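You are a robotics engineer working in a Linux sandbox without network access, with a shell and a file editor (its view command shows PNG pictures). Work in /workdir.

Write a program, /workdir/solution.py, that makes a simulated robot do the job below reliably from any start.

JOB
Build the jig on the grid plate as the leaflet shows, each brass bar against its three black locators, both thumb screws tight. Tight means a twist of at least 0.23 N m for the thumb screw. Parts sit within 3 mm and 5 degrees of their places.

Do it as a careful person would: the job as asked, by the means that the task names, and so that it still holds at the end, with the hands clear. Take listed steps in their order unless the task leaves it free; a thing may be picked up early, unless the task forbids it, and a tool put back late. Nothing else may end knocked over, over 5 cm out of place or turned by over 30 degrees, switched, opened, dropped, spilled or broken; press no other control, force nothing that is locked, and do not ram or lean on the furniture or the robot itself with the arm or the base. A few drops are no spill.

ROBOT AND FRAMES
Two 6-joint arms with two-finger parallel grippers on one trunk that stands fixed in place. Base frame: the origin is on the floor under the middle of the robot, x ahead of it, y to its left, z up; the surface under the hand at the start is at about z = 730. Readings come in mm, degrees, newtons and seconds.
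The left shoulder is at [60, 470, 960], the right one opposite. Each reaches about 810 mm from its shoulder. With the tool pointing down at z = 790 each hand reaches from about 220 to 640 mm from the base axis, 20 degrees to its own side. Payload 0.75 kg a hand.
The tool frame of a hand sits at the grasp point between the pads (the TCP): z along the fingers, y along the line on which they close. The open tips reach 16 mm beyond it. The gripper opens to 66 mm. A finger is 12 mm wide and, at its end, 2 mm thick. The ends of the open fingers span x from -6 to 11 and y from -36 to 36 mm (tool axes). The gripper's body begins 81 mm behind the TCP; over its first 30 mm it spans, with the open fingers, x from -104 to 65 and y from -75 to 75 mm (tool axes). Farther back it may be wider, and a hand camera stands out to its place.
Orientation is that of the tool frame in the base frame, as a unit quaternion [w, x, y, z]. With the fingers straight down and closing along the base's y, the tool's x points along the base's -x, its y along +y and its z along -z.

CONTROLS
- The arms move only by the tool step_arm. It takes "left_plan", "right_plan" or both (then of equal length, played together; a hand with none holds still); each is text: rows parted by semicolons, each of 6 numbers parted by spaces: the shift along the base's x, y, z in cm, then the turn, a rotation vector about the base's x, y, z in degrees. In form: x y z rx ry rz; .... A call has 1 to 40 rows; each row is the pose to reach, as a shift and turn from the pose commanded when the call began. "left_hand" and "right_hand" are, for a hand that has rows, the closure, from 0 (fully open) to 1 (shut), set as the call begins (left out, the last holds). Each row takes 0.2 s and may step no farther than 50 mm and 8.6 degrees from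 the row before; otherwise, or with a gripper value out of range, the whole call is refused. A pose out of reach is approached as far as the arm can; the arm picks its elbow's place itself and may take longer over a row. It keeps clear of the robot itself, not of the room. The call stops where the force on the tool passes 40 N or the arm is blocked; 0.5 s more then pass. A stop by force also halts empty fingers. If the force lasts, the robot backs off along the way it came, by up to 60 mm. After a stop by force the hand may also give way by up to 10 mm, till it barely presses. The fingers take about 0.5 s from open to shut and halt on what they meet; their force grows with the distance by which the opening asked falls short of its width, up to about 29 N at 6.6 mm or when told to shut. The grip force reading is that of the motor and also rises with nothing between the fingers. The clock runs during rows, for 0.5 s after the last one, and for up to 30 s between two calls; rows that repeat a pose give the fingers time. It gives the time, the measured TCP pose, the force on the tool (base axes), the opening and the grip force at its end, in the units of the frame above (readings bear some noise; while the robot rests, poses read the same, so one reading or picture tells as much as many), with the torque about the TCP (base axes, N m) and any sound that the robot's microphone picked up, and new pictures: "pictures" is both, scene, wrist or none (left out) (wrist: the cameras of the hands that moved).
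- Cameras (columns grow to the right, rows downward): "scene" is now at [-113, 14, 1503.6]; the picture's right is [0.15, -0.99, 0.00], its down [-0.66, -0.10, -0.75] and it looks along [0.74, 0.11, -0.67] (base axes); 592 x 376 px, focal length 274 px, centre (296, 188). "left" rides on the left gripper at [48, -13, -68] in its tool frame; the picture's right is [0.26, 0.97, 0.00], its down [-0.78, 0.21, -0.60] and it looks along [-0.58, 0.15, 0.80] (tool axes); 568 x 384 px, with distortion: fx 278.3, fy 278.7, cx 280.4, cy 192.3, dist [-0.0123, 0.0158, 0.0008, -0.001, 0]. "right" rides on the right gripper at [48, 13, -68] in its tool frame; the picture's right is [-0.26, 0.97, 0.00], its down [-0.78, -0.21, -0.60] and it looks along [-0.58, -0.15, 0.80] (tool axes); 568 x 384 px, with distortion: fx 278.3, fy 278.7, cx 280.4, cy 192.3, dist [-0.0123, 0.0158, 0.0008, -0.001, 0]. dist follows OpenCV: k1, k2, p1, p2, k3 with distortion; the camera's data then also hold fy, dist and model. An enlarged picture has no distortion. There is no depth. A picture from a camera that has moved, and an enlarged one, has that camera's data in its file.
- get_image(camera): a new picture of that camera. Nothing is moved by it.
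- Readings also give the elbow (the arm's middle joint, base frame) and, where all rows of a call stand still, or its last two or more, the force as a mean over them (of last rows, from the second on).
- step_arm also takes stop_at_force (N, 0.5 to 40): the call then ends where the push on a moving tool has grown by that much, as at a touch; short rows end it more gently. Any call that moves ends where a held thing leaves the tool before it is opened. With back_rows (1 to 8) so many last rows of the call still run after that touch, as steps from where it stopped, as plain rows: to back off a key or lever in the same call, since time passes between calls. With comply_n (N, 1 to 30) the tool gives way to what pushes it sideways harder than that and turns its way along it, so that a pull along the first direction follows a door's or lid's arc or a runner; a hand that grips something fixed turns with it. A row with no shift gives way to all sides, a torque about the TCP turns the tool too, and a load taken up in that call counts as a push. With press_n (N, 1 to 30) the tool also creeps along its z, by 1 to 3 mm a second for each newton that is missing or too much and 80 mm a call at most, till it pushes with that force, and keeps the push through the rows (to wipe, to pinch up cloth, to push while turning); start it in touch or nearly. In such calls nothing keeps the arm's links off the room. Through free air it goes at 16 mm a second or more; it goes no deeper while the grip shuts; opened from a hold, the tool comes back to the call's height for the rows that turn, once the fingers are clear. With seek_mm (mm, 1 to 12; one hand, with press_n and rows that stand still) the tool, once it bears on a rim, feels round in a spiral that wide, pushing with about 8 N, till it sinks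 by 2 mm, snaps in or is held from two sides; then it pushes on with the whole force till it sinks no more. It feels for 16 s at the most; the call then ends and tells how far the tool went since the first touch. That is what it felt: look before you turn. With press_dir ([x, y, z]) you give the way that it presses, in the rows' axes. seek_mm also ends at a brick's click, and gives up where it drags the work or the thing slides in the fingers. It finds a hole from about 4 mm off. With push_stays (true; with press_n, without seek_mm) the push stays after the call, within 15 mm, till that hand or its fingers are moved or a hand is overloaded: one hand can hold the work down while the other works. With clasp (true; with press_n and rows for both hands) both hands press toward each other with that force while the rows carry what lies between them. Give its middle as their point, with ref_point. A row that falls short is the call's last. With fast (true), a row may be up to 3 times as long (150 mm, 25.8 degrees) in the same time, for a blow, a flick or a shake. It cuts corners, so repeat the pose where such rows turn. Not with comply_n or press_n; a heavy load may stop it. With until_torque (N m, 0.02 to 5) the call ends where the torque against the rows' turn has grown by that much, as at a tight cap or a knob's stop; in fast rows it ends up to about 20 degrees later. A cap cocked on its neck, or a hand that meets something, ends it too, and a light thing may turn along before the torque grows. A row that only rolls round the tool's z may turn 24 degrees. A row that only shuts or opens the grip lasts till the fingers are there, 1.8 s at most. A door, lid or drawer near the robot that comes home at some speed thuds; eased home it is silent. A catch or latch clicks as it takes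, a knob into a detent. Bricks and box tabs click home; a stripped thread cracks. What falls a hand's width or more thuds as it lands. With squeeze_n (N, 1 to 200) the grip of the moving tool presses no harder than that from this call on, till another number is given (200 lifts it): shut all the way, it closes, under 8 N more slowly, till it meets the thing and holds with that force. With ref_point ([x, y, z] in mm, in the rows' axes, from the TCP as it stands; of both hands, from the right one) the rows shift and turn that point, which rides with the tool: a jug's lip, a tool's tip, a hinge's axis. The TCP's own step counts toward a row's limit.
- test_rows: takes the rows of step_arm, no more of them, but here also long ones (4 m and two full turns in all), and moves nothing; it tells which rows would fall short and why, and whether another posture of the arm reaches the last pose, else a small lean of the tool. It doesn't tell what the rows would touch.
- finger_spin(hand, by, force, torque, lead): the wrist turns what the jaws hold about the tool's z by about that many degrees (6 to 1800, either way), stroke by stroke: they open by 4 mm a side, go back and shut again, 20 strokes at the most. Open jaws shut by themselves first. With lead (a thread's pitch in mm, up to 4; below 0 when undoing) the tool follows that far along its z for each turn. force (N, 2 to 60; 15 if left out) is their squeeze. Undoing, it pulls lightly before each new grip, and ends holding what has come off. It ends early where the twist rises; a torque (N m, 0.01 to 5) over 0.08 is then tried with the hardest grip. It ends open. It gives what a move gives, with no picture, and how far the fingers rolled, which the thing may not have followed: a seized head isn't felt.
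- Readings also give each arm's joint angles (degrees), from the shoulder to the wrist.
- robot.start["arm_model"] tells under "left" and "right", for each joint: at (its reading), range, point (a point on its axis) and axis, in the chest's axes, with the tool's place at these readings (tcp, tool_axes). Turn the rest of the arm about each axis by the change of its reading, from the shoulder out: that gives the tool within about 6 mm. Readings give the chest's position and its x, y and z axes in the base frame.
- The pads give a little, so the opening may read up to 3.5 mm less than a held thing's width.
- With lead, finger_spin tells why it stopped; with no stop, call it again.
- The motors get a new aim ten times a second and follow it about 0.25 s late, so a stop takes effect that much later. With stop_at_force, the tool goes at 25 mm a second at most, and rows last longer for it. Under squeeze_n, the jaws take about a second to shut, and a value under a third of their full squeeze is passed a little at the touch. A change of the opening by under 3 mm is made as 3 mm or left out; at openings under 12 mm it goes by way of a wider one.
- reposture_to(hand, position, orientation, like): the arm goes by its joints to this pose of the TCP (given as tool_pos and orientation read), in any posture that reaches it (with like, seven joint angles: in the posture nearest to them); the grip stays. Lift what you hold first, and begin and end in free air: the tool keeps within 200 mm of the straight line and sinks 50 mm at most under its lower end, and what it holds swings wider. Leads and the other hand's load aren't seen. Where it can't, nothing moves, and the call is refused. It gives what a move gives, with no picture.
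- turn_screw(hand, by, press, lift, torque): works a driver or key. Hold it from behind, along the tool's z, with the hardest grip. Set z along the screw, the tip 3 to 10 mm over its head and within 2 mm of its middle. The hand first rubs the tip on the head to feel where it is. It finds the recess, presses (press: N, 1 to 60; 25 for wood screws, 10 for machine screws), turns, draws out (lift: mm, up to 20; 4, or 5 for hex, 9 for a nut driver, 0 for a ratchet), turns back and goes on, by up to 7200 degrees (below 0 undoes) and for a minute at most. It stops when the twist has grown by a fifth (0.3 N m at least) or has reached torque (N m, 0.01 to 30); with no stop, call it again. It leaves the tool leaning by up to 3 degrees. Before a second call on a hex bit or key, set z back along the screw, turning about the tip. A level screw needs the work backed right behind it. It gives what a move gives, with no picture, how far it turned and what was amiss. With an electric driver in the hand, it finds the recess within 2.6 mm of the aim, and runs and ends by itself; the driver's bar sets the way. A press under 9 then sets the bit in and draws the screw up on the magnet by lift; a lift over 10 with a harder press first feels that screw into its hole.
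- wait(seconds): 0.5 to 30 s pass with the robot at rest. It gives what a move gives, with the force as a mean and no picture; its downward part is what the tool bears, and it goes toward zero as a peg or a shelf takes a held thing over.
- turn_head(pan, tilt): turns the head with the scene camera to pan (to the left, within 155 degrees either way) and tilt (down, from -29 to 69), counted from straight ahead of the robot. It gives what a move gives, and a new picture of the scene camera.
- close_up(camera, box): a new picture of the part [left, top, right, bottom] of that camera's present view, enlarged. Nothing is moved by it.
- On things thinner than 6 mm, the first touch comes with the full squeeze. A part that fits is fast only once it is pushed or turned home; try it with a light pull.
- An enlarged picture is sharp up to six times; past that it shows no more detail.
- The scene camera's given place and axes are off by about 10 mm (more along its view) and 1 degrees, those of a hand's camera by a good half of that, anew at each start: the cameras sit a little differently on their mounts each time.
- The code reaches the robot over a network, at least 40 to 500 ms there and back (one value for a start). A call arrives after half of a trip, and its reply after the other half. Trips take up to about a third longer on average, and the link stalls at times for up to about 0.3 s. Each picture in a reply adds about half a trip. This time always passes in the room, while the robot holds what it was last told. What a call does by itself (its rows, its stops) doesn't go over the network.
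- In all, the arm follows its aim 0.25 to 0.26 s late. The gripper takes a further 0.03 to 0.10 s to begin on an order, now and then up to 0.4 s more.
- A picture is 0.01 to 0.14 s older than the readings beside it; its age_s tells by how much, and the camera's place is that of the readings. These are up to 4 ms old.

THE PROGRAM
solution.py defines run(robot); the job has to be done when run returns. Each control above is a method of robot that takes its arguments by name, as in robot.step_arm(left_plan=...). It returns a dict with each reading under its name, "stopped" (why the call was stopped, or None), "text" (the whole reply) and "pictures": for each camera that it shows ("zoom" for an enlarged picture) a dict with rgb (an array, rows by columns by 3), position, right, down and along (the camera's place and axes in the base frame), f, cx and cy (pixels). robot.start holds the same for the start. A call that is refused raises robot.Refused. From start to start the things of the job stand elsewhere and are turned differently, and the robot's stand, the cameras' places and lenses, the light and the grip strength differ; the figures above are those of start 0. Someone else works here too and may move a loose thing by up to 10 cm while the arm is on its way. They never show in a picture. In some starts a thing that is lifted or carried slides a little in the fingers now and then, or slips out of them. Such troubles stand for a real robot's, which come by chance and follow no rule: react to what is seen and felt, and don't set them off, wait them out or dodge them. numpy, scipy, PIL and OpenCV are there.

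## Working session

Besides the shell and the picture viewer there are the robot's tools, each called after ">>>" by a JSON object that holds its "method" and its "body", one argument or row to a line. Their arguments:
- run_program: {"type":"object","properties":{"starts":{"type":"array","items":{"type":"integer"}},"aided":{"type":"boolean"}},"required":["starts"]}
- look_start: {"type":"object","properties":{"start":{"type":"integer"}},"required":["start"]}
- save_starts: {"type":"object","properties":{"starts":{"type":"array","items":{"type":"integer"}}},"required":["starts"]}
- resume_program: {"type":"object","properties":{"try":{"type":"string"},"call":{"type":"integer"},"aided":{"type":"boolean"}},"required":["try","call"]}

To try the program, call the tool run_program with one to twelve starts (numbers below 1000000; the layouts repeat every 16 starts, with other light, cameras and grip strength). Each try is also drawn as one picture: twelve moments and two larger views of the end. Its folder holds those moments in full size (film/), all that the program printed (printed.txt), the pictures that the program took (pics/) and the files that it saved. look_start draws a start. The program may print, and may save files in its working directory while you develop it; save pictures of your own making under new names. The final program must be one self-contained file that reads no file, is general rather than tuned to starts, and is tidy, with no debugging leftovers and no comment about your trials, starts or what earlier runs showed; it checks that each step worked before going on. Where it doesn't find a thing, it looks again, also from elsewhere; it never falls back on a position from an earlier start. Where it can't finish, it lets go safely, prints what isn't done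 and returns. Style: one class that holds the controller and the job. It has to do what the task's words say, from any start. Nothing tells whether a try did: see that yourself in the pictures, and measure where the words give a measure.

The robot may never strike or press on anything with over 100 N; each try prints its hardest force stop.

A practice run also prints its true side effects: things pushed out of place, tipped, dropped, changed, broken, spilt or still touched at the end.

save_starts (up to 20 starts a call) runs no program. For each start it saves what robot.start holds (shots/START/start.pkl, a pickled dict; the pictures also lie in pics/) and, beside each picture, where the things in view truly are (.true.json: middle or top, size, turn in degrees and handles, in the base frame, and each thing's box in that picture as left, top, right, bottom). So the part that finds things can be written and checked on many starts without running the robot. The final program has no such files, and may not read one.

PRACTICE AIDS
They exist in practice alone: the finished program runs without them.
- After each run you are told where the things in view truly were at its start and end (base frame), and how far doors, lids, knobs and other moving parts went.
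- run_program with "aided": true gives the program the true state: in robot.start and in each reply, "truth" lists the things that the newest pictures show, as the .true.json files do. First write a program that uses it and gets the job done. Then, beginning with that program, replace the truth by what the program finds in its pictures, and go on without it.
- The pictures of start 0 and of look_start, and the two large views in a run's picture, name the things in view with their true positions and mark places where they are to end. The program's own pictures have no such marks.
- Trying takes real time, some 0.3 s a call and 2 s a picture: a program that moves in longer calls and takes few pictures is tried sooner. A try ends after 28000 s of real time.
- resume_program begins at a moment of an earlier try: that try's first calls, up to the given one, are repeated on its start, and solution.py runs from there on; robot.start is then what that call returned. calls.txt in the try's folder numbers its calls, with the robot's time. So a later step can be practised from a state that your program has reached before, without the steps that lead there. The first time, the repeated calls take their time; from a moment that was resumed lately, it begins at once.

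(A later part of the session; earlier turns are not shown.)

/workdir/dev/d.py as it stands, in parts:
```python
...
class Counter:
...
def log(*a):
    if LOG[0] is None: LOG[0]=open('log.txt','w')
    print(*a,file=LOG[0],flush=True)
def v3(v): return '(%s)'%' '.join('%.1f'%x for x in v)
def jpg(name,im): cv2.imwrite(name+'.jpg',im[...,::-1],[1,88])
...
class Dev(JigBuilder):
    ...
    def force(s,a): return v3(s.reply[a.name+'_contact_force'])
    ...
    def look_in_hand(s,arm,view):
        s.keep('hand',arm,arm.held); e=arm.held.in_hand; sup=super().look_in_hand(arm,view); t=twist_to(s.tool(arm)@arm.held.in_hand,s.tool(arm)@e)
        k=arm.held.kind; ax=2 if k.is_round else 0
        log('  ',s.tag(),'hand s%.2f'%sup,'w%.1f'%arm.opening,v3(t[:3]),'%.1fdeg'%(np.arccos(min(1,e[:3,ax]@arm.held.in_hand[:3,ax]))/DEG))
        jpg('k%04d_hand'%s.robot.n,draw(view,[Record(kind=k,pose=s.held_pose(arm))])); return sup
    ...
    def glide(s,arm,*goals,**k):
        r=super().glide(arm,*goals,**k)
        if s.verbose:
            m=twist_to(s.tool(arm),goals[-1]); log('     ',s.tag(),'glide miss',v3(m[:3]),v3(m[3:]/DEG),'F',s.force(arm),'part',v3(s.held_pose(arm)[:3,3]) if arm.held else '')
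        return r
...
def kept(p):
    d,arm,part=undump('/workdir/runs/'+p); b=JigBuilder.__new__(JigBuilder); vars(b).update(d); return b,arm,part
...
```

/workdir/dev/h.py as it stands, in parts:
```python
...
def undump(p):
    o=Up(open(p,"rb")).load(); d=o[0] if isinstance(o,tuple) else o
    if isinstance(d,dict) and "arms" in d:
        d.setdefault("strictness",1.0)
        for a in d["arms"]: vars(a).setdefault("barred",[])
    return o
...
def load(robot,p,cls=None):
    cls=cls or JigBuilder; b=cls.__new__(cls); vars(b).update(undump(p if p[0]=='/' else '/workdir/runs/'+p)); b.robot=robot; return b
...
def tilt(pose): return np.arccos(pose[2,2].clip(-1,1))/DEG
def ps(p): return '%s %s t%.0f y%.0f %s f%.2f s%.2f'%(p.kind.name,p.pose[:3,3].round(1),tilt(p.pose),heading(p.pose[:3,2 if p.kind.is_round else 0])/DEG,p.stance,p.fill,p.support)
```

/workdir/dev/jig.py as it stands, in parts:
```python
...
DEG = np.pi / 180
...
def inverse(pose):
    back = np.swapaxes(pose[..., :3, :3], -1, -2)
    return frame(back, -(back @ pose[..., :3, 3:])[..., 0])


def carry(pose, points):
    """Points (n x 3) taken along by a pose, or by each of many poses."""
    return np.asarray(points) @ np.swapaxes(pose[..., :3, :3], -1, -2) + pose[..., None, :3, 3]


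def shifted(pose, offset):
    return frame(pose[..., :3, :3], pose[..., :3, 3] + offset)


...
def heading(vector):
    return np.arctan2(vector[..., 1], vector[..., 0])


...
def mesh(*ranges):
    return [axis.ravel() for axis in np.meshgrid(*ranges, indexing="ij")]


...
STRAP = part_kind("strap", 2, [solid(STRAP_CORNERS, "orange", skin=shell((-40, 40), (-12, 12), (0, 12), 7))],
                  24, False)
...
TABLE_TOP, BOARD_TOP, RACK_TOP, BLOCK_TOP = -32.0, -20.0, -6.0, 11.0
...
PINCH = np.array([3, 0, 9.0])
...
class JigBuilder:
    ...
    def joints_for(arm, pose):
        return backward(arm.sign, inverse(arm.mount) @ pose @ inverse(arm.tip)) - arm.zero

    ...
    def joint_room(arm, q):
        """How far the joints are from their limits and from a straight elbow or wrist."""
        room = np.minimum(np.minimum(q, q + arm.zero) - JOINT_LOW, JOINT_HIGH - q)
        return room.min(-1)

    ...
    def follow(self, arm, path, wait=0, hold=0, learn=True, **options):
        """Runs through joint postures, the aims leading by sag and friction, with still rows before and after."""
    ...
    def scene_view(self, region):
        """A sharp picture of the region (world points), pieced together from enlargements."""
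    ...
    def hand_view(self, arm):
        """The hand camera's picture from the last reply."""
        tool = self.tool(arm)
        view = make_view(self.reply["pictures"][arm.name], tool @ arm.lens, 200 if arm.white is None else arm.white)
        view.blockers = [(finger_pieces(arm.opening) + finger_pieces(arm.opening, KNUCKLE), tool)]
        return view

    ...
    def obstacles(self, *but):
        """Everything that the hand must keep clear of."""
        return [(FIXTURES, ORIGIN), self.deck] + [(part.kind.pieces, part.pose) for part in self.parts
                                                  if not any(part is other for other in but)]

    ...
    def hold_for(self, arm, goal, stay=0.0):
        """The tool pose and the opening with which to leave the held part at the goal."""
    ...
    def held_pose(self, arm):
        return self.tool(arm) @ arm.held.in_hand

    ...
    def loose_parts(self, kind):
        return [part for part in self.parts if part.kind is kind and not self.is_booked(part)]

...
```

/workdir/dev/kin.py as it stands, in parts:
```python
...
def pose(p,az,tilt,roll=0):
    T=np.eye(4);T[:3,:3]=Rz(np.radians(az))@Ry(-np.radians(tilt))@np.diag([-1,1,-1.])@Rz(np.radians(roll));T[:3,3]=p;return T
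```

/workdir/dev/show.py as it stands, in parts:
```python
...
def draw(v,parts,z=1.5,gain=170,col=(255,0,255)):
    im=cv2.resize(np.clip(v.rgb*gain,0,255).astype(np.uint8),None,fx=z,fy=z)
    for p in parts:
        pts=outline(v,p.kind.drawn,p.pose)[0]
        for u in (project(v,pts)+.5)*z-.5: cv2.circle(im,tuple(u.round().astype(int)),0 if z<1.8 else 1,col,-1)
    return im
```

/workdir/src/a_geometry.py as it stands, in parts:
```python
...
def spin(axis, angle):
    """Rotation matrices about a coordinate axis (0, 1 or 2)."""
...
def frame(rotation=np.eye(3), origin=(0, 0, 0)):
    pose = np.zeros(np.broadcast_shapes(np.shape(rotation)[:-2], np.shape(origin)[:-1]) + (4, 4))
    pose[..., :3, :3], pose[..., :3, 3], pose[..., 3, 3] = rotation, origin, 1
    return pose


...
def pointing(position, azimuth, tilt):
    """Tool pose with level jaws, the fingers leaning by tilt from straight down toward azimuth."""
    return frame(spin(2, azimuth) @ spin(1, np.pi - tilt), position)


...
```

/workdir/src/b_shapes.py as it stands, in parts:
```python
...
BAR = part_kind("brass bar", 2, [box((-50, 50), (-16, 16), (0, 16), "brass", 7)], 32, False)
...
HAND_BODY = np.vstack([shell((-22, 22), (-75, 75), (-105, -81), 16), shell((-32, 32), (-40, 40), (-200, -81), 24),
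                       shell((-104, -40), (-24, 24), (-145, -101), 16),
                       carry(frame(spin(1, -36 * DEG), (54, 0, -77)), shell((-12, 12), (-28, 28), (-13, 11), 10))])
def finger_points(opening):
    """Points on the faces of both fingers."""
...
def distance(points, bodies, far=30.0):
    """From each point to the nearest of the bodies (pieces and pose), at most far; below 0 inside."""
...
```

```bash
cd /workdir/runs; sed -n 193,204p 035_start1039/calls.txt | cut -c1-400; for r in 1008 1015 1018; do echo == $r; grep -A400 "FILL brass" 035_start$r/log.txt | cut -c1-260 | grep -v "head (\|stroke n\|TRUTH\|   plan \|plate moved (-\?0.[01] -\?0.[01] \| survey " | head -48; done
```

```text
193 412.7 s step_arm
194 416.4 s step_arm
195 418.3 s step_arm
196 419.5 s step_arm
197 420.6 s step_arm
198 421.8 s step_arm
199 423.0 s step_arm
200 424.7 s step_arm
201 426.3 s step_arm
202 430.2 s step_arm
203 432.1 s step_arm
204 433.2 s step_arm
== 1008
c150 t318 FILL brass bar (-4.0 60.0 12.0)
   c151 t333 look brass bar [106.1 210.1 -19.9] t0 y-0 level f0.85 s0.75 d (0.8 -0.2 -0.2) 0.8s
   c156 t343 hand s0.59 w31.5 (0.9 -0.4 -1.1) 0.7deg
   c157 t347 hand s0.52 w31.5 (0.0 -0.0 -0.2) 0.2deg
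c161 t353 FAILED the brass bar does not get down to its pads
      brass bar [-187.1   -1.8  -31.9] t0 y0 level f0.77 s0.95
c176 t373 FILL brass bar (-4.0 60.0 12.0)
   c177 t389 look brass bar [-186.5   -1.2  -31.9] t0 y-0 level f0.73 s0.65 d (0.6 0.6 -0.0) 0.9s
   c183 t401 hand s0.72 w31.5 (1.3 -1.3 -1.4) 0.4deg
   c184 t404 hand s0.70 w31.5 (0.1 -0.0 -0.2) 0.2deg
      c190 t414 glide miss (0.2 1.4 0.8) (-0.2 0.4 0.0) F (-16.5 17.8 0.4) part (-5.9 63.3 11.8)
      c191 t416 glide miss (1.3 1.1 0.2) (0.1 0.2 0.1) F (4.0 -4.5 0.3) part (-1.8 60.2 11.2)
      c192 t417 glide miss (-0.7 3.0 0.4) (0.5 0.4 0.1) F (-22.4 23.3 2.3) part (-1.8 60.2 11.4)
      c193 t419 glide miss (-1.5 3.8 0.7) (1.1 0.8 0.1) F (-24.7 25.1 4.5) part (-1.4 59.8 11.7)
      c194 t420 STOP the left arm was stopped in row 4 (left hand): the force on the tool passed its limit at 4
   c196 t425 look brass bar [-2.4 59.3 12.2] t0 y-0 level f0.85 s0.83 d (-2.5 0.6 0.7) 0.9s
      plate moved (1.0 -0.9 0.0) -0.06deg
      missing False brass bar [-3.6 60.  12. ] t0 y0 level f0.85 s0.83
c204 t430 SHOVE brass bar
      missing False brass bar [-6.8 60.9 12. ] t0 y0 level f0.85 s0.83
c226 t469 FILL brass bar (-4.0 60.0 12.0)
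      c233 t493 glide miss (-0.5 -0.1 -0.2) (0.4 0.1 -0.3) F (9.9 -13.3 0.4) part 
      c234 t494 glide miss (-0.7 1.1 -0.2) (0.3 0.1 -0.4) F (-10.5 10.8 3.5) part 
      c235 t496 glide miss (-1.6 2.7 -0.3) (0.7 0.5 -0.2) F (-22.2 21.4 7.9) part 
      missing False brass bar [-3.3 59.4 12. ] t0 y-0 level f0.85 s0.83
      missing False brass bar [-3.6 59.4 12. ] t0 y-0 level f0.85 s0.83
c251 t504 FILL strap (0.0 90.0 28.0)
   c252 t530 look strap [120.1 271.5 -19.9] t0 y22 level f0.88 s0.68 d (5.5 2.1 -12.3) 0.8s
   c257 t540 hand s0.71 w23.7 (0.9 0.2 -0.3) 0.1deg
   c258 t546 hand s0.70 w23.7 (0.2 0.6 0.2) 0.2deg
   c266 t558 look strap [-1.  90.9 28. ] t0 y-90 level f0.83 s0.80 d (-0.4 1.5 0.4) 0.9s
      missing False brass bar [-3.5 59.4 12. ] t0 y-0 level f0.85 s0.83
      missing False strap [-1.1 91.6 28. ] t0 y90 level f0.83 s0.80
c274 t563 SHOVE strap
      missing False brass bar [-3.5 59.5 12. ] t0 y-0 level f0.85 s0.83
      missing False strap [ 3.3 91.7 28. ] t0 y90 level f0.83 s0.80
c293 t597 FILL strap (0.0 90.0 28.0)
      missing False brass bar [-3.4 59.4 12. ] t0 y-0 level f0.85 s0.83
      missing False strap [-0.6 89.7 28. ] t0 y91 level f0.83 s0.80
      missing False brass bar [-3.4 59.4 12. ] t0 y-0 level f0.85 s0.83
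      missing False strap [-0.6 89.7 28. ] t0 y91 level f0.83 s0.80
c318 t631 FILL thumb screw (0.0 90.0 40.0)
   c318 t631 seek thumb screw (-144.6 314.9 -16.9)
   c319 t656 look thumb screw [-133.2  309.3  -16.8] t91 y157 askew f0.84 s0.63 d (0.0 0.0 0.0) 0.7s
   c320 t663 look thumb screw [-132.5  308.7  -16.7] t91 y157 askew f0.75 s0.50 d (0.7 -0.6 0.1) 3.1s
   c324 t676 hand s0.57 w28.6 (0.2 -1.4 -0.6) 0.3deg
   c325 t683 hand s0.71 w28.6 (0.0 0.0 0.1) 0.1deg
   c327 t686 entered after 2 (0.0 0.0 0.0)
== 1015
c157 t316 FILL brass bar (-4.0 -60.0 12.0)
   c158 t328 look brass bar [ 104.7 -210.7  -20.2] t0 y-180 askew f0.83 s0.89 d (0.0 -0.3 -0.3) 0.8s
   c162 t337 hand s0.60 w31.4 (0.4 0.4 -0.2) 0.2deg
   c163 t341 hand s0.54 w31.4 (0.3 0.1 0.1) 0.3deg
      c167 t347 glide miss (0.4 0.4 0.7) (0.0 -0.1 -0.1) F (-11.4 -14.4 0.0) part (-5.6 -61.6 11.7)
      c168 t349 glide miss (0.6 -1.5 0.6) (-0.1 0.1 -0.1) F (-14.9 -16.8 2.1) part (-2.4 -60.6 11.6)
      c169 t350 glide miss (-0.9 -3.0 1.0) (-0.7 0.3 -0.2) F (-18.5 -21.9 3.9) part (-2.1 -60.3 12.0)
      c170 t352 glide miss (-1.2 -3.5 0.9) (-1.1 0.4 -0.2) F (-21.5 -24.7 7.0) part (-0.9 -59.4 11.9)
   c172 t356 look brass bar [ -2.7 -59.8  11.8] t1 y-179 level f0.78 s0.81 d (-1.8 -0.3 -0.1) 0.9s
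      plate moved (0.4 0.4 0.0) 0.11deg
      missing False brass bar [ -3.8 -60.1  12. ] t0 y1 level f0.78 s0.81
c180 t361 SHOVE brass bar
      missing False brass bar [ -5.9 -61.2  12. ] t0 y-0 level f0.78 s0.81
c197 t392 FILL brass bar (-4.0 -60.0 12.0)
      c207 t418 glide miss (0.2 0.4 1.2) (-0.1 0.0 -0.1) F (13.0 15.2 -5.6) part 
      c208 t419 glide miss (-0.6 -1.6 0.7) (-0.4 0.2 -0.1) F (-6.2 -4.8 5.6) part 
      c209 t421 glide miss (-2.0 -3.0 1.0) (-1.0 0.6 -0.4) F (-22.3 -22.6 8.1) part 
      missing False brass bar [ -3.7 -59.9  12. ] t0 y0 level f0.78 s0.81
      missing False brass bar [ -3.7 -59.9  12. ] t0 y0 level f0.78 s0.81
c225 t429 FILL strap (0.0 -90.0 28.0)
   turn right c5.4 tilt50 az-16 by50
   c226 t452 look strap [ 164.6 -306.5  -20. ] t0 y107 level f-1.00 s0.02 d (-0.3 0.1 -0.0) 0.5s
c226 t452 FAILED the strap is not where it was
      missing False brass bar [ -3.7 -59.9  12. ] t0 y0 level f0.78 s0.81
      strap [ 180. -226.  -20.] t0 y117 level f0.92 s0.89
c235 t460 FILL strap (0.0 -90.0 28.0)
   turn None
   turn None
   turn None
c235 t460 FAILED no hand can take the strap
      missing False brass bar [ -3.7 -59.9  12. ] t0 y0 level f0.78 s0.81
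c241 t460 FILL strap (0.0 -90.0 28.0)
   turn None
   turn None
   turn None
c241 t460 FAILED no hand can take the strap
      missing False brass bar [ -3.7 -59.9  12. ] t0 y0 level f0.78 s0.81
c247 t460 FILL strap (0.0 -90.0 28.0)
   c247 t460 seek strap (195.3 278.1 -13.9)
   c248 t502 look strap [193.3 277.1 -20. ] t0 y162 level f0.76 s0.81 d (0.1 -0.1 -0.2) 0.8s
   c249 t512 look strap [194.6 276.8 -20. ] t0 y162 level f0.85 s0.75 d (1.3 -0.3 -0.0) 0.8s
   c255 t524 hand s0.71 w23.4 (1.0 -0.3 -0.1) 0.1deg
   c256 t531 hand s0.54 w23.4 (-0.0 0.1 -0.3) 0.2deg
   c261 t539 look strap [-200.   -60.5  -31.8] t0 y-180 level f0.60 s0.52 d (-0.5 -0.2 -0.2) 3.2s
   c263 t552 look strap [-202.   -59.9  -32. ] t1 y1 askew f0.47 s0.64 d (-2.0 0.7 -0.2) 3.2s
   c268 t565 hand s0.54 w23.7 (1.6 1.0 -0.4) 0.8deg
   c269 t571 hand s0.71 w23.7 (-0.1 -0.4 -0.3) 0.2deg
   c275 t581 look strap [ -0.8 -91.3  28. ] t0 y90 level f0.84 s0.71 d (0.1 -0.9 0.3) 0.9s
== 1018
c241 t474 FILL brass bar (-4.0 60.0 12.0)
   c242 t492 look brass bar [104.7 210.  -20.2] t0 y-0 level f0.78 s0.83 d (-0.5 -0.1 -0.2) 0.9s
   c248 t504 hand s0.65 w31.6 (1.4 -0.8 -0.8) 0.3deg
   c249 t509 hand s0.63 w31.6 (0.2 -0.1 -0.1) 0.0deg
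   c254 t518 look brass bar [-185.9    0.3  -32.1] t0 y-30 level f0.78 s0.87 d (-1.1 0.6 0.4) 0.7s
   c256 t528 look brass bar [-184.5    1.4  -32. ] t0 y150 level f0.71 s0.60 d (1.4 1.1 0.1) 0.8s
   c264 t542 hand s0.55 w31.6 (0.5 -1.4 -1.4) 0.6deg
   c265 t547 hand s0.50 w31.6 (1.1 0.4 -1.0) 1.4deg
      c269 t554 glide miss (-0.4 0.4 0.3) (-0.1 0.0 0.2) F (-15.4 -18.6 0.9) part (-6.4 62.3 11.3)
      c270 t555 glide miss (0.5 -0.1 0.5) (-0.3 0.0 0.2) F (12.3 15.6 -9.5) part (-2.5 58.7 11.5)
      c271 t557 glide miss (-1.2 1.5 0.2) (-0.1 -0.1 0.2) F (1.5 3.7 -8.5) part (-2.2 58.5 11.3)
      c272 t558 glide miss (-1.9 3.0 0.2) (0.1 -0.1 0.4) F (15.1 19.5 -8.4) part (-1.3 58.6 11.2)
      c273 t560 glide miss (-3.3 4.1 0.3) (0.2 -0.0 0.5) F (9.9 14.2 -9.2) part (-1.3 58.2 11.3)
   c275 t564 look brass bar [-3.6 59.8 12. ] t0 y-180 level f0.68 s0.70 d (-2.3 1.6 0.7) 1.0s
      missing False brass bar [-4.  59.6 12. ] t0 y0 level f0.68 s0.70
c283 t569 SHOVE brass bar
      missing False brass bar [-5.5 61.  12. ] t0 y0 level f0.68 s0.70
c303 t604 FILL brass bar (-4.0 60.0 12.0)
      c308 t625 glide miss (0.5 -0.1 0.3) (-0.3 -0.2 0.2) F (-11.0 -14.7 4.4) part 
      c309 t626 glide miss (-2.3 2.7 0.0) (0.1 -0.0 0.3) F (11.6 16.4 -6.0) part 
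      c310 t628 glide miss (-3.6 4.5 -0.1) (0.0 -0.1 0.8) F (9.8 15.5 -6.9) part 
      c311 t629 glide miss (-3.4 4.0 0.3) (-0.0 0.3 0.6) F (9.5 14.8 -6.7) part 
      c312 t630 glide miss (-5.0 5.4 0.1) (0.3 0.2 0.6) F (8.4 14.2 -6.3) part 
      missing False brass bar [-3.7 59.9 12. ] t0 y1 level f0.68 s0.70
      missing False brass bar [-3.7 59.9 12. ] t0 y1 level f0.68 s0.70
c328 t639 FILL strap (0.0 90.0 28.0)
   c329 t661 look strap [140.1 383.5 -20. ] t0 y163 level f0.87 s0.83 d (-1.5 0.2 -0.1) 0.8s
   c333 t670 hand s0.67 w23.4 (0.1 -0.4 -1.4) 0.7deg
   c334 t674 hand s0.67 w23.4 (-0.2 0.1 0.0) 0.4deg
   c340 t685 look strap [ 1.6 89.1 28. ] t0 y90 level f0.86 s0.82 d (0.4 -0.2 -0.3) 1.0s
      missing False brass bar [-3.7 59.9 12. ] t0 y1 level f0.68 s0.70
      missing False strap [ 1.4 89.  28. ] t0 y90 level f0.86 s0.82
c348 t690 SHOVE strap
      missing False brass bar [-3.7 59.9 12. ] t0 y1 level f0.68 s0.70
      missing False strap [ 5.6 90.8 28. ] t0 y91 level f0.86 s0.82
c367 t724 FILL strap (0.0 90.0 28.0)
      missing False brass bar [-3.7 59.8 12. ] t0 y1 level f0.68 s0.70
      missing False strap [-0.1 90.  28. ] t0 y91 level f0.86 s0.82
      missing False brass bar [-3.7 59.8 12. ] t0 y1 level f0.68 s0.70
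      missing False strap [-0.1 90.  28. ] t0 y91 level f0.86 s0.82
c390 t755 FILL thumb screw (0.0 90.0 40.0)
   c391 t776 look thumb screw [ -5.1 458.6 -18.6] t77 y160 askew f0.61 s0.57 d (-0.9 0.7 -0.0) 2.9s
   c397 t790 hand s0.49 w28.9 (0.7 -1.0 -2.5) 1.2deg
   c398 t799 hand s0.73 w28.9 (0.2 -0.0 -0.1) 0.2deg
   c402 t804 entered after 4 (0.0 0.0 -0.0)
   c403 t805 hand s0.69 w28.9 (-0.1 0.1 0.0) 0.1deg
      plate moved (-0.3 0.3 0.0) 0.22deg
      missing False brass bar [-3.7 59.9 12. ] t0 y1 level f0.68 s0.70
```

```bash
cd /workdir/dev; export OMP_NUM_THREADS=1; cat > t75.py <<'EOF'
import sys
from d import *
for f,side in (('035_start1039/k0194_hand.pkl',-1),('035_start1008/k0157_hand.pkl',1),('035_start1008/k0184_hand.pkl',1),('035_start1015/k0163_hand.pkl',-1)):
    b,arm,part=kept(f); slot=b.steps[3][0]
    tool,op=b.hold_for(arm,slot,stay=4)
    print(f,'tilt %.0f az %.0f'%(180-tilt(tool),heading(tool[:3,2])/DEG),'pinch in part',carry(inverse(part.in_hand),[PINCH])[0], 'w',arm.opening)
    clear=shifted(tool,[-8,6*side,1])
    for h in (20,10,5,0):
        T=shifted(clear,h*Z); q=b.joints_for(arm,T)
        print('  h',h,'room %.1f'%(b.joint_room(arm,q)/DEG),(q/DEG).round(0),'fing %.1f'%distance(carry(T,finger_points(32)),b.obstacles(part)).min(),'body %.1f'%distance(carry(T,HAND_BODY),b.obstacles(part)).min(),'bar %.1f'%distance(carry(T@part.in_hand,BAR.skin),b.obstacles(part)).min())
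    for p in b.parts:
        if abs(p.pose[0,3])<150 and abs(p.pose[1,3])<160 and p is not part: print('     ',ps(p))
EOF
python t75.py; grep -n "^19[4-9] \|^200 " ../runs/035_start1039/rows.txt; grep -n "^15[6-9] \|^16[01] " ../runs/035_start1008/rows.txt; sed -n 1,80p ../src/b_shapes.py | grep -n "FINGER\|KNUCKLE\|HAND_BODY" 
```

```text
035_start1039/k0194_hand.pkl tilt 45 az 0 pinch in part [-3.23  0.85 18.06] w 31.4
  h 20 room 12.0 [ 50.  59.  51. -48.  51.  76.] fing 16.7 body 30.0 bar 7.0
  h 10 room 11.0 [ 50.  60.  51. -48.  51.  77.] fing 11.3 body 30.0 bar 6.2
  h 5 room 10.5 [ 50.  60.  51. -49.  50.  77.] fing 7.2 body 30.0 bar 6.0
  h 0 room 10.0 [ 50.  61.  51. -49.  50.  78.] fing 4.8 body 30.0 bar 1.0
      pad [ 30. -60.   0.] t0 y0 seated f0.28 s0.81
      pad [-30. -60.   0.] t0 y0 seated f0.27 s0.84
      locator [ 60. -60.   0.] t0 y0 seated f0.79 s0.91
      locator [ 30. -30.   0.] t0 y0 seated f0.82 s0.91
      locator [-30. -30.   0.] t0 y0 seated f0.88 s0.91
      heel post [   0. -120.    0.] t0 y0 seated f0.73 s0.77
      datum ball [-112.2  114.9  -20. ] t0 y-177 level f0.72 s0.83
035_start1008/k0157_hand.pkl tilt 46 az -1 pinch in part [ 3.25 -0.53 18.49] w 31.5
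  h 20 room 17.4 [ 50.  54.  62. -49.  43.  82.] fing 17.1 body 30.0 bar 7.0
  h 10 room 16.4 [ 50.  55.  62. -50.  43.  83.] fing 10.1 body 30.0 bar 6.2
  h 5 room 15.8 [ 50.  55.  61. -50.  43.  84.] fing 7.3 body 30.0 bar 6.0
  h 0 room 15.3 [ 50.  56.  61. -51.  42.  84.] fing 4.9 body 30.0 bar 1.0
      pad [30. 60.  0.] t0 y0 seated f0.36 s0.82
      pad [-30.  60.   0.] t0 y0 seated f0.35 s0.82
      locator [60. 60.  0.] t0 y0 seated f0.80 s0.93
      locator [30. 30.  0.] t0 y0 seated f0.81 s0.92
      locator [-30.  30.   0.] t0 y0 seated f0.88 s0.91
      heel post [  0. 120.   0.] t0 y0 seated f0.76 s0.95
      red pin [-149.1 -114.   -20. ] t0 y-30 level f0.65 s0.89
035_start1008/k0184_hand.pkl tilt 35 az -0 pinch in part [ 2.48 -0.06 15.76] w 31.5
  h 20 room 14.3 [ 47.  57.  51. -30.  52.  64.] fing 14.1 body 30.0 bar 7.0
  h 10 room 13.4 [ 47.  58.  51. -31.  51.  65.] fing 9.5 body 30.0 bar 6.2
  h 5 room 12.9 [ 47.  58.  51. -31.  51.  65.] fing 5.7 body 30.0 bar 6.0
  h 0 room 12.4 [ 47.  59.  51. -31.  50.  65.] fing 4.0 body 30.0 bar 1.0
      pad [30. 60.  0.] t0 y0 seated f0.36 s0.82
      pad [-30.  60.   0.] t0 y0 seated f0.35 s0.82
      locator [60. 60.  0.] t0 y0 seated f0.80 s0.93
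      locator [30. 30.  0.] t0 y0 seated f0.81 s0.92
      locator [-30.  30.   0.] t0 y0 seated f0.88 s0.91
      heel post [  0. 120.   0.] t0 y0 seated f0.76 s0.95
      red pin [-149.2 -114.   -20. ] t0 y-26 level f0.65 s0.89
035_start1015/k0163_hand.pkl tilt 45 az 0 pinch in part [-3.81  0.32 17.29] w 31.4
  h 20 room 15.2 [ 51.  56.  58. -48.  45.  83.] fing 15.8 body 30.0 bar 7.0
  h 10 room 14.2 [ 51.  57.  58. -49.  44.  84.] fing 11.0 body 30.0 bar 6.2
  h 5 room 13.6 [ 51.  57.  58. -50.  44.  85.] fing 7.1 body 30.0 bar 6.0
  h 0 room 13.1 [ 51.  58.  58. -50.  43.  85.] fing 3.7 body 30.0 bar 1.0
      pad [ 30. -60.   0.] t0 y0 seated f0.34 s0.82
      pad [-30. -60.   0.] t0 y0 seated f0.35 s0.82
      locator [ 60. -60.   0.] t0 y0 seated f0.80 s0.93
      locator [ 30. -30.   0.] t0 y0 seated f0.82 s0.94
      locator [-30. -30.   0.] t0 y0 seated f0.87 s0.91
      heel post [   0. -120.    0.] t0 y0 seated f0.72 s0.89
163:194 15 3.7
164:195 6 1.9
165:196 3 1.2
166:197 3 1.1
167:198 3 1.2
168:199 3 1.2
169:200 6 1.7
125:156 6 1.8
126:157 15 3.8
127:158 6 2.0
128:159 3 1.2
129:160 3 1.2
130:161 6 1.8
```

```bash
cd /workdir; sed -n 60,172p src/b_shapes.py
```

```text
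                  balance=np.average([piece.middle for piece in pieces], 0, volumes))


PIN = 12.0
STRAP_CORNERS = [(x * end, y, z) for end in (-1, 1) for y in (-12, 12) for x, z in ((40, 0), (40, 7.5), (30, 12))]
BAR = part_kind("brass bar", 2, [box((-50, 50), (-16, 16), (0, 16), "brass", 7)], 32, False)
STRAP = part_kind("strap", 2, [solid(STRAP_CORNERS, "orange", skin=shell((-40, 40), (-12, 12), (0, 12), 7))],
                  24, False)
STRAP.drawn += [Record(points=rings([(z, 4.5)], 32), colour="hole", hides=False) for z in (0, 12)]
PAD = part_kind("pad", 4, peg(22, 12, "blue"), 22)
POST = part_kind("heel post", 2, peg(20, 28, "green"), 20)
RED_PIN = part_kind("red pin", 1, peg(18, 40, "red"), 18)
BALL = part_kind("datum ball", 1, peg(20, 14, "brass", cylinder(7.5, 13.6, 22, "steel", 0.1, 0.1),
                                      sphere(16, 28, "steel")), 20)
LOCATOR = part_kind("locator", 6, peg(28, 26, "black"), 28)
SCREW = part_kind("thumb screw", 2, [cylinder(30.2, 6, 20, "steel", 0.7, 1.5),
                                     cylinder(7.5, -46, 0.4, "steel", 0.8, 0.1),
                                     cylinder(16, 0, 6.4, "steel", 0.3, 0.1)], 30)
SCREW.drawn += [Record(points=rings([(SCREW.high, 13.6)], 48), colour="steel", hides=False)]
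KINDS = [BAR, STRAP, PAD, POST, RED_PIN, BALL, LOCATOR, SCREW]

TABLE_TOP, BOARD_TOP, RACK_TOP, BLOCK_TOP = -32.0, -20.0, -6.0, 11.0
FIXTURES = [box((-400, 420), (-700, 700), (-90, TABLE_TOP), "table"),
            box((-99, 221), (-400, 400), (-60, BOARD_TOP), "wood"),
            box((-85, 85), (-145, 145), (-60, 0), "grey"),
            box((228, 330), (-230, 230), (-60, 300), "leaflet")]
for _side in (-1, 1):
    FIXTURES += [box((-81, -41), (170 * _side, 390 * _side), (-60, RACK_TOP), "white"),
                 box((-19, 21), (170 * _side, 330 * _side), (-60, RACK_TOP), "white"),
                 box((-19, 21), (350 * _side, 390 * _side), (-60, BLOCK_TOP), "white"),
                 box((-93, -66), (126 * _side, 153 * _side), (-60, -12), "black"),
                 box((66, 93), (126 * _side, 153 * _side), (-60, -12), "black")]
STRIPE = box((-87, -72), (-112, 112), (-16, 1), "red")
PLATE_HOLES = np.transpose(mesh(np.arange(-2, 3) * 30.0, np.arange(-4, 5) * 30.0, [0]))
RACK_HOLES = np.array([(x, y * side, RACK_TOP) for side in (-1, 1) for x, count in ((-61, 4), (1, 3))
                       for y in 190 + 60 * np.arange(count)])
BLOCK_HOLES = np.array([(1, 370 * side, BLOCK_TOP) for side in (-1, 1)])
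HOLES = np.vstack([PLATE_HOLES, RACK_HOLES])
RINGED_HOLES = {"blue": np.transpose(mesh([-30, 30], [-60, 60], [0])), "brass": np.transpose(mesh([0], [-90, 90], [0]))}
SCREW_SEATS = np.vstack([BLOCK_HOLES + 15 * Z, HOLES + 32 * Z, RINGED_HOLES["brass"] + 42 * Z])
BORES = HOLES - 0.6 * Z  # where the holes look dark, below their chamfers
ORIGIN = np.eye(4)

# Sections of a finger: z in the tool frame, its span along x, and along y from the jaw's place outward.
FINGER = [(16, (-1.7, 8.2), (0.1, 1.6)), (-12, (-11.6, 13.8), (2.9, 14.1)), (-30, (-18, 18), (4.7, 22)),
          (-81, (-32, 30), (4.7, 40))]
KNUCKLE = [(-27, (8, 24), (2, 30)), (-48, (8, 31), (2, 32))]


def finger_pieces(opening, sections=FINGER):
    return [solid([(x, side * (opening / 2 + y), z) for z, xs, ys in pair for x in xs for y in ys], "finger")
            for pair in zip(sections, sections[1:]) for side in (-1, 1)]


HAND_BODY = np.vstack([shell((-22, 22), (-75, 75), (-105, -81), 16), shell((-32, 32), (-40, 40), (-200, -81), 24),
                       shell((-104, -40), (-24, 24), (-145, -101), 16),
                       carry(frame(spin(1, -36 * DEG), (54, 0, -77)), shell((-12, 12), (-28, 28), (-13, 11), 10))])


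def finger_points(opening):
    """Points on the faces of both fingers."""
    points = []
    for sections, pitch in ((FINGER[:2], 5), (FINGER[1:], 12), (KNUCKLE, 12)):
        table = np.array([(z, *xs, *ys) for z, xs, ys in sections])[::-1]
        for z in spread(table[0, 0], table[-1, 0], pitch):
            x0, x1, y0, y1 = (np.interp(z, table[:, 0], column) for column in table.T[1:])
            points.append(np.transpose(mesh([x0, (x0 + x1) / 2, x1], [y0 + opening / 2, y1 + opening / 2], [z])))
    return np.vstack([np.vstack(points), np.vstack(points) * [1, -1, 1]])


def distance(points, bodies, far=30.0):
    """From each point to the nearest of the bodies (pieces and pose), at most far; below 0 inside."""
    flat = points.reshape(-1, 3)
    nearest, low, high = np.full(len(flat), far), flat.min(0) - far, flat.max(0) + far
    for pieces, pose in bodies:
        for piece in pieces:
            corners = carry(pose, piece.points)
            first, last = corners.min(0), corners.max(0)
            if (first < high).all() and (last > low).all():
                near = np.flatnonzero(flat[:, 2] < last[2] + far)
                for axis in (0, 1):
                    along = flat[near, axis]
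                    near = near[(along > first[axis] - far) & (along < last[axis] + far)]
                planes = piece.planes @ inverse(pose)
                gaps = (planes[:, :3] @ flat[near].T + planes[:, 3:]).max(0)
                nearest[near] = np.minimum(nearest[near], gaps)
    return nearest.reshape(points.shape[:-1])


def cast(eye, ways, pieces, pose, grow=0.0):
    """How far rays from the eye go till they meet a piece, which one (-1 for none) and its normal there."""
    start, ways = (eye - pose[:3, 3]) @ pose[:3, :3], ways @ pose[:3, :3]
    depth, which, normals = np.full(len(ways), np.inf), np.full(len(ways), -1), np.zeros(ways.shape)
    for index, piece in enumerate(pieces):
        toward = piece.middle - start
        near = np.flatnonzero(toward @ toward - (ways @ toward) ** 2 < (piece.radius + 2 * grow + 0.1) ** 2)
        rate = piece.planes[:, :3] @ ways[near].T + 1e-12
        reach = (grow - piece.planes[:, :3] @ start - piece.planes[:, 3])[:, None] / rate
        entries = np.where(rate < 0, reach, 0)
        enter, leave = entries.max(0), np.where(rate > 0, reach, np.inf).min(0)
        hit = (enter < leave) & (enter < depth[near])
        depth[near[hit]], which[near[hit]] = enter[hit], index
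        normals[near[hit]] = piece.planes[entries[:, hit].argmax(0), :3]
    return depth, which, normals @ pose[:3, :3].T


def hidden(eye, points, bodies, grow=0.0):
    """Which points the bodies, grown by some millimetres, hide from the eye."""
    covered, ways, span = np.zeros(len(points), bool), unit(points - eye), length(points - eye)
    for pieces, pose in bodies:
        covered |= cast(eye, ways, pieces, pose, grow)[0] < span - 0.7 - 2 * grow
    return covered
```

```bash
cd /workdir; cat > solution.py <<'EOF'
import sys; sys.path.insert(0,'/workdir/dev')
from d import *
def run(robot):
    b,arm,part=kept('035_start1008/k0157_hand.pkl'); b.__class__=Dev; b.robot=Counter(robot,157); b.verbose=True
    b.scene=undump('/workdir/runs/035_start1008/s150.pkl')['scene']
    slot=b.steps[3][0]
    b.look_in_hand(arm,b.hand_view(arm))
    tool,op=b.hold_for(arm,slot,stay=4)
    clear=shifted(tool,[-8,6,1])
    def show(n):
        log(n,'q',(arm.q/DEG).round(1),'aim',(arm.aim/DEG).round(1),'held',v3(b.held_pose(arm)[:3,3]),b.force(arm),b.reply['text'][:600])
    show('start')
    b.glide(arm,shifted(clear,20*Z),hold=2); show('a')
    for k in range(2):
        b.follow(arm,[b.joints_for(arm,shifted(clear,20*Z))],hold=2); show('s')
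    b.glide(arm,clear,pace=.2,hold=2,pictures='wrist'); show('down')
    jpg('down_wrist',draw(b.hand_view(arm),[Record(kind=BAR,pose=b.held_pose(arm))]))
    v=b.scene_view(np.transpose(mesh([-260,100],[-50,250],[TABLE_TOP,150]))); jpg('down_scene',draw(v,[Record(kind=BAR,pose=b.held_pose(arm))],1))
    log(str(robot.get_image(camera='left').get('truth'))[:3000])
EOF
cat dev/show.py
```

```text
from jig import *
def draw(v,parts,z=1.5,gain=170,col=(255,0,255)):
    im=cv2.resize(np.clip(v.rgb*gain,0,255).astype(np.uint8),None,fx=z,fy=z)
    for p in parts:
        pts=outline(v,p.kind.drawn,p.pose)[0]
        for u in (project(v,pts)+.5)*z-.5: cv2.circle(im,tuple(u.round().astype(int)),0 if z<1.8 else 1,col,-1)
    return im
```

>>> {"method": "resume_program", "body": {
  "try": "035_start1008",
  "call": 157,
  "aided": true
}}

```text
start 1008: the program ran to its end; ended at 354 s after 7 calls; force stops 0; side effects: grid bar is still touched; picture: runs/036_start1008/film.png
truly, at the start (base frame, mm): rest pad middle [455.0, -23.0, 742.0], turned -11.0 degrees; rest pad middle [454.0, 86.0, 742.0], turned -10.0 degrees; locator middle [571.0, 170.0, 763.0], turned -90.0 degrees; locator middle [571.0, 230.0, 763.0], turned -90.0 degrees; locator middle [571.0, 290.0, 763.0], turned -90.0 degrees; heel post middle [464.0, 392.0, 750.0], turned -38.0 degrees; brass bar middle [674.0, 190.0, 750.0], turned -90.0 degrees; strap clamp middle [689.0, 250.0, 748.0], turned 22.0 degrees; rest pad middle [503.0, -426.0, 742.0], turned -165.0 degrees; rest pad middle [471.0, -193.0, 754.0], turned -78.0 degrees; locator middle [571.0, -210.0, 763.0], turned -90.0 degrees; locator middle [571.0, -270.0, 763.0], turned -90.0 degrees; locator middle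 [462.0, -346.0, 749.0], turned -46.0 degrees; heel post middle [440.0, -413.0, 750.0], turned -176.0 degrees; brass bar middle [674.0, -230.0, 750.0], turned -90.0 degrees; strap clamp middle [651.0, -354.0, 748.0], turned 140.0 degrees
truly, at the end (base frame, mm): locator middle [539.0, 10.0, 769.0], turned -179.0 degrees; locator middle [599.0, 10.0, 769.0], turned -62.0 degrees; heel post middle [569.0, 100.0, 770.0], turned 6.0 degrees; brass bar middle [555.0, 43.0, 788.0], turned -91.0 degrees; strap clamp middle [689.0, 250.0, 748.0], turned 22.0 degrees; rest pad middle [471.0, -193.0, 754.0], turned -78.0 degrees; locator middle [571.0, -210.0, 763.0], turned -90.0 degrees; locator middle [571.0, -270.0, 763.0], turned -90.0 degrees; locator middle [462.0, -346.0, 749.0], turned -46.0 degrees; heel post middle [440.0, -413.0, 750.0], turned -176.0 degrees; brass bar middle [674.0, -230.0, 750.0], turned -90.0 degrees; strap clamp middle [651.0, -354.0, 748.0], turned 140.0 degrees; datum ball middle [447.0, 182.0, 754.0], turned -177.0 degrees; setting post middle [420.0, -134.0, 756.0], turned -140.0 degrees; thumb screw middle [450.0, 283.0, 745.0], turned 66.0 degrees; thumb screw middle [526.0, -360.0, 762.0], turned -161.0 degrees
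```

```bash
cd /workdir/runs/036_start1008; cut -c1-900 log.txt | head -20; python -c "
import cv2,numpy as np
a=cv2.imread('down_wrist.jpg'); b=cv2.imread('down_scene.jpg'); b=cv2.resize(b,None,fx=a.shape[0]/b.shape[0],fy=a.shape[0]/b.shape[0]); cv2.imwrite('/workdir/pics/a.png',np.hstack([a,b]))"
```

```text
   c157 t347 hand s0.52 w31.5 (0.0 -0.0 -0.2) 0.2deg
start q [ 49.6  54.   57.  -45.8  46.2  77.4] aim [ 49.7  53.3  55.9 -46.3  46.2  77.5] held (-6.8 58.0 50.5) (-10.6 13.1 -1.8) clock: 346.9
left_tool_pos: [560.5, 41.6, 837.3]
left_orientation: [0.376, -0.015, 0.926, -0.016]
left_contact_force: [-10.6, 13.1, -1.8]
left_mean force: [-10.06, 11.57, -1.12]
left_ft_torque: [-0.06, -0.09, 0.03]
left_gripper_width: 31.5
left_gripper_force: 32.8
left_joint angles: [49.6, 54.0, 0.0, 57.0, -45.8, 46.2, 77.4]
left_elbow: [240.1, 259.0, 1088.0]
right_tool_pos: [250.1, -559.5, 1052.1]
right_orientation: [0.001, -0.002, 1.0, 0.001]
right_contact_force: [-0.3, 1.0, 0.4]
right_mean force: [0.04, -0.08, 0.22]
right_ft_torque: [-0.02, -0.01, -0.01]
right_gripper_width: 66.0
right_grip
      c158 t349 glide miss (-0.9 0.2 -4.1) (0.2 0.3 -0.1) F (14.2 -17.4 -9.8) part (-13.0 66.3 28.9)
a q [ 49.6  54.   61.4 -49.   43.7  81.8] aim [ 49.9  51.5  61.2 -49.7  43.7  82.3] held (-13.0 66.3 28.9) (14.2 -17.4 -9.8) clock: 348.9
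```

View /workdir/pics/a.png

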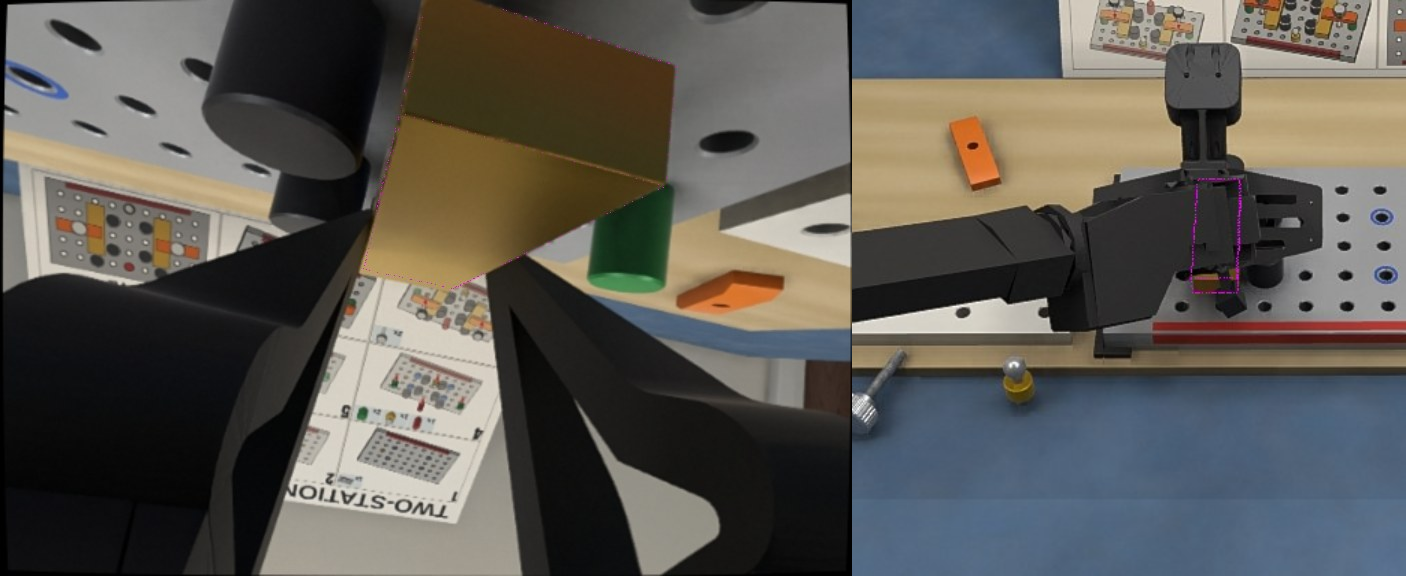

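```bash
cd /workdir/runs/036_start1008; grep -a "^start\|^a q\|^s q\|^down q\|glide miss" log.txt | cut -c1-260; grep -n "def sag_and_friction" -A22 ../../src/a_geometry.py
```

```text
start q [ 49.6  54.   57.  -45.8  46.2  77.4] aim [ 49.7  53.3  55.9 -46.3  46.2  77.5] held (-6.8 58.0 50.5) (-10.6 13.1 -1.8) clock: 346.9
      c158 t349 glide miss (-0.9 0.2 -4.1) (0.2 0.3 -0.1) F (14.2 -17.4 -9.8) part (-13.0 66.3 28.9)
a q [ 49.6  54.   61.4 -49.   43.7  81.8] aim [ 49.9  51.5  61.2 -49.7  43.7  82.3] held (-13.0 66.3 28.9) (14.2 -17.4 -9.8) clock: 348.9
s q [ 49.6  54.   61.4 -49.   44.   81.7] aim [ 49.9  51.5  60.4 -49.7  44.   82.3] held (-13.0 67.8 29.2) (1.2 -1.4 -11.0) clock: 350.1
s q [ 49.6  53.8  61.1 -49.6  43.7  82.2] aim [ 49.9  51.4  60.2 -49.9  43.7  82.4] held (-10.6 65.4 33.8) (5.2 -4.5 -11.0) clock: 351.3
      c161 t353 glide miss (-0.3 -0.8 4.1) (-0.4 -0.1 -0.3) F (-8.7 10.1 0.4) part (-12.3 65.0 17.1)
down q [ 49.6  55.2  61.7 -50.7  42.2  84.1] aim [ 49.9  54.9  60.4 -51.4  42.4  84.6] held (-12.3 65.0 17.1) (-8.7 10.1 0.4) clock: 353.3
145:def sag_and_friction(sign, q):
146-    """How far each joint's aim must lead it: against gravity, and against friction on top of that."""
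147-    _, upper, forearm, _, hand = links(sign, q)
148-    out = spin(2, sign * q[0])[:, 0] / 1000
149-    levers = np.array([upper @ UPPER_ARM, forearm[:, 0] * FOREARM, hand[:, 2] * HAND]) @ out
150-    on_shoulder, on_elbow = levers @ [1, 0.55, 0.15], levers @ [0, 1, 0.3]
151-    on_wrist = jacobian(sign, q)[2, 3:5] / 1000
152-    sag = [0, -0.055 - 3.217 * on_shoulder, 0.087 - 2.16 * on_elbow, 4 * on_wrist[0], 1.6 * on_wrist[1], 0]
153-    friction = [0.31, 0.155 + 1.6 * abs(on_shoulder), 0.43, 0.22, 0.08, 0.4]
154-    return np.array(sag) * DEG, np.array(friction) * DEG
155-
```

```bash
cd /workdir/dev; export OMP_NUM_THREADS=1; grep -n "def pointing" -A10 ../src/a_geometry.py; cat > t76.py <<'EOF'
from d import *
b=load(None,'035_start1015/s235.pkl')
p=min(b.loose_parts(STRAP),key=lambda p:p.pose[1,3]); arm=b.arms[1]; print(ps(p),arm.mount[:3,3])
for t in range(30,70,5):
    out=heading(p.pose[:3,3]-arm.mount[:3,3]); row=[]
    for extra in (-20,0,20,40):
        spot=p.pose[:3,3]+12*Z+extra*spin(2,out)@X
        T=pointing(spot,out,t*DEG)@frame(origin=(-8,0,-16))
        row.append('%.0f/%.0f'%(b.joint_room(arm,b.joints_for(arm,T))/DEG,distance(carry(T,HAND_BODY),b.obstacles(p)).min()))
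    print(t,row)
EOF
python t76.py; grep -a -A400 "FILL thumb" ../runs/035_start1015/log.txt | cut -c1-200 | head -40
```

```text
85:def pointing(position, azimuth, tilt):
86-    """Tool pose with level jaws, the fingers leaning by tilt from straight down toward azimuth."""
87-    return frame(spin(2, azimuth) @ spin(1, np.pi - tilt), position)
88-
89-
90-def mesh(*ranges):
91-    return [axis.ravel() for axis in np.meshgrid(*ranges, indexing="ij")]
92-
93-
94-# ---------------------------------------------------------------- the arms
95-
strap [ 180. -226.  -20.] t0 y117 level f0.92 s0.89 [-507.13 -496.62  201.12]
30 ['-10/22', '-10/4', '-10/-11', '-10/-25']
35 ['-4/30', '-10/16', '-10/2', '-10/-16']
40 ['3/30', '-11/29', '-11/11', '-11/-3']
45 ['6/25', '-1/30', '-13/24', '-12/5']
50 ['4/24', '2/24', '-7/24', '-14/18']
55 ['-5/15', '0/15', '-3/15', '-15/15']
60 ['-8/5', '-7/5', '-2/5', '-12/5']
65 ['-8/-5', '-8/-5', '-8/-5', '-9/-5']
c326 t648 FILL thumb screw (0.0 -90.0 40.0)
   plan right c10.3 tilt18 az115 op42 via (-178.7 -266.0 -18.0)askew 8.8s
   c327 t677 look thumb screw [  24.1 -392.3   -5.8] t89 y29 askew f0.83 s0.68 d (-1.2 -0.1 -0.4) 0.9s
   plan right c12.3 tilt22 az88 op37 via (-185.0 -242.3 -18.0)askew 0.4s
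   c333 t688 hand s0.62 w28.8 (0.5 -0.5 -1.4) 2.6deg
   c334 t694 hand s0.61 w28.8 (0.1 0.8 0.4) 0.8deg
   c339 t703 look thumb screw [-176.9 -240.4  -18.6] t78 y-84 askew f0.66 s0.56 d (7.2 1.7 -0.2) 3.2s
   plan right c0.1 tilt33 az96 op48 direct 0.5s
   c340 t710 look thumb screw [-177.1 -241.   -18.6] t78 y-84 askew f0.76 s0.54 d (-0.2 -0.5 -0.0) 3.1s
   plan right c0.6 tilt33 az97 op48 direct 0.5s
   c344 t721 hand s0.53 w28.5 (2.6 1.8 -0.8) 7.3deg
   c345 t726 hand s0.52 w28.5 (0.3 0.2 -0.7) 2.2deg
   c351 t734 entered after 6 (0.0 0.0 0.0)
   c352 t735 hand s0.53 w28.5 (0.6 0.1 -0.0) 0.2deg
      c362 t753 stroke n12 2.7s Tz 0.12 g 0.0 F (-13.0 -15.3 2.3) miss (0.2 -1.1 1.5) 0.2deg
c363 t758 FAILED CRASH Traceback (most recent call last):
  File "/workdir/dev/d.py", line 39, in head_offset
    try: o=super().head_offset(arm,slot)
           ~~~~~~~~~~~~~~~~~~~^^^^^^^^^^
  File "/workdir/dev/jig.py", line 1676, in head_offset
    raise Failed("the thumb screw is not seen in its place")
jig.Failed: the thumb screw is not seen in its place

During handling of the above exception, another exception occurred:

Traceback (most recent call last):
  File "/workdir/dev/d.py", line 86, in fill
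    try: return super().fill(slot)
                ~~~~~~~~~~~~^^^^^^
  File "/workdir/dev/jig.py", line 1867, in fill
    if not self.tighten(slot):
           ~~~~~~~~~~~~^^^^^^
  File "/workdir/dev/jig.py", line 1709, in tighten
    offset = self.head_offset(arm, slot)
  File "/workdir/dev/d.py", line 40, in head_offset
    finally: jpg('k%04d_head'%s.robot.n,draw(s.hand_view(arm),[slot.part],1))
                                        ~~~~^^^^^^^^^^^^^^^^^^^^^^^^^^^^^^^^
  File "/workdir/dev/show.py", line 5, in draw
    pts=outline(v,p.kind.drawn,p.pose)[0]
                  ^^^^^^
```

```bash
cd /workdir/dev; cat pl.py; ls ../runs/035_start1015/pics | tail -24; sed -n 345,364p ../runs/035_start1015/calls.txt | tr '\n' ';'; grep -a "^3[45][0-9] \|^36[0-9] " ../runs/035_start1015/rows.txt | tr '\n' ';'
```

```text
import sys,glob,cv2,numpy as np
# pl.py RUN cols scale n n n : montage of chosen wrist pictures
run,cols,sc=sys.argv[1],int(sys.argv[2]),float(sys.argv[3]); ims=[]
for c in sys.argv[4:]:
    for f in glob.glob('/workdir/runs/%s/pics/%03d_[lr]*.png'%(run,int(c))):
        im=cv2.resize(cv2.imread(f)[::-1,::-1],(int(568*sc),int(384*sc)),interpolation=cv2.INTER_AREA); cv2.putText(im,c,(3,14),0,.45,(0,255,255),1); ims.append(im)
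while len(ims)%cols: ims.append(ims[0]*0)
cv2.imwrite('/workdir/pics/a.png',np.vstack([np.hstack(ims[i:i+cols]) for i in range(0,len(ims),cols)]))
370_zoom.json
370_zoom.png
371_zoom.json
371_zoom.png
372_right.json
372_right.png
379_right.json
379_right.png
380_right.json
380_right.png
385_right.json
385_right.png
386_right.json
386_right.png
391_right.json
391_right.png
392_right.json
392_right.png
399_right.json
399_right.png
406_right.json
406_right.png
411_right.json
411_right.png
345 726.4 s step_arm;346 728.3 s step_arm;347 729.5 s step_arm;348 730.6 s step_arm;349 731.8 s step_arm;350 733.0 s step_arm;351 734.5 s step_arm;352 735.3 s step_arm;353 737.4 s step_arm;354 738.5 s step_arm;355 739.7 s step_arm;356 740.9 s step_arm;357 742.4 s step_arm;358 743.8 s step_arm;359 746.4 s step_arm;360 749.0 s step_arm;361 750.4 s step_arm;362 753.1 s step_arm;363 757.5 s step_arm;340 9 6.1;341 8 5.8;342 6 1.8;343 5 1.8;344 8 2.1;345 23 5.4;346 6 1.9;347 3 1.2;348 3 1.1;349 3 1.2;350 3 1.2;351 5 1.5;352 1 0.8;353 7 2.1;354 3 1.1;355 3 1.2;356 3 1.2;357 5 1.5;358 3 1.4;359 10 2.6;360 10 2.6;361 4 1.4;362 11 2.7;363 19 4.4;
```

```bash
cd /workdir/dev; python pl.py 035_start1015 3 0.9 391 392 399 406 411 386
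```

```text
(no output)
```

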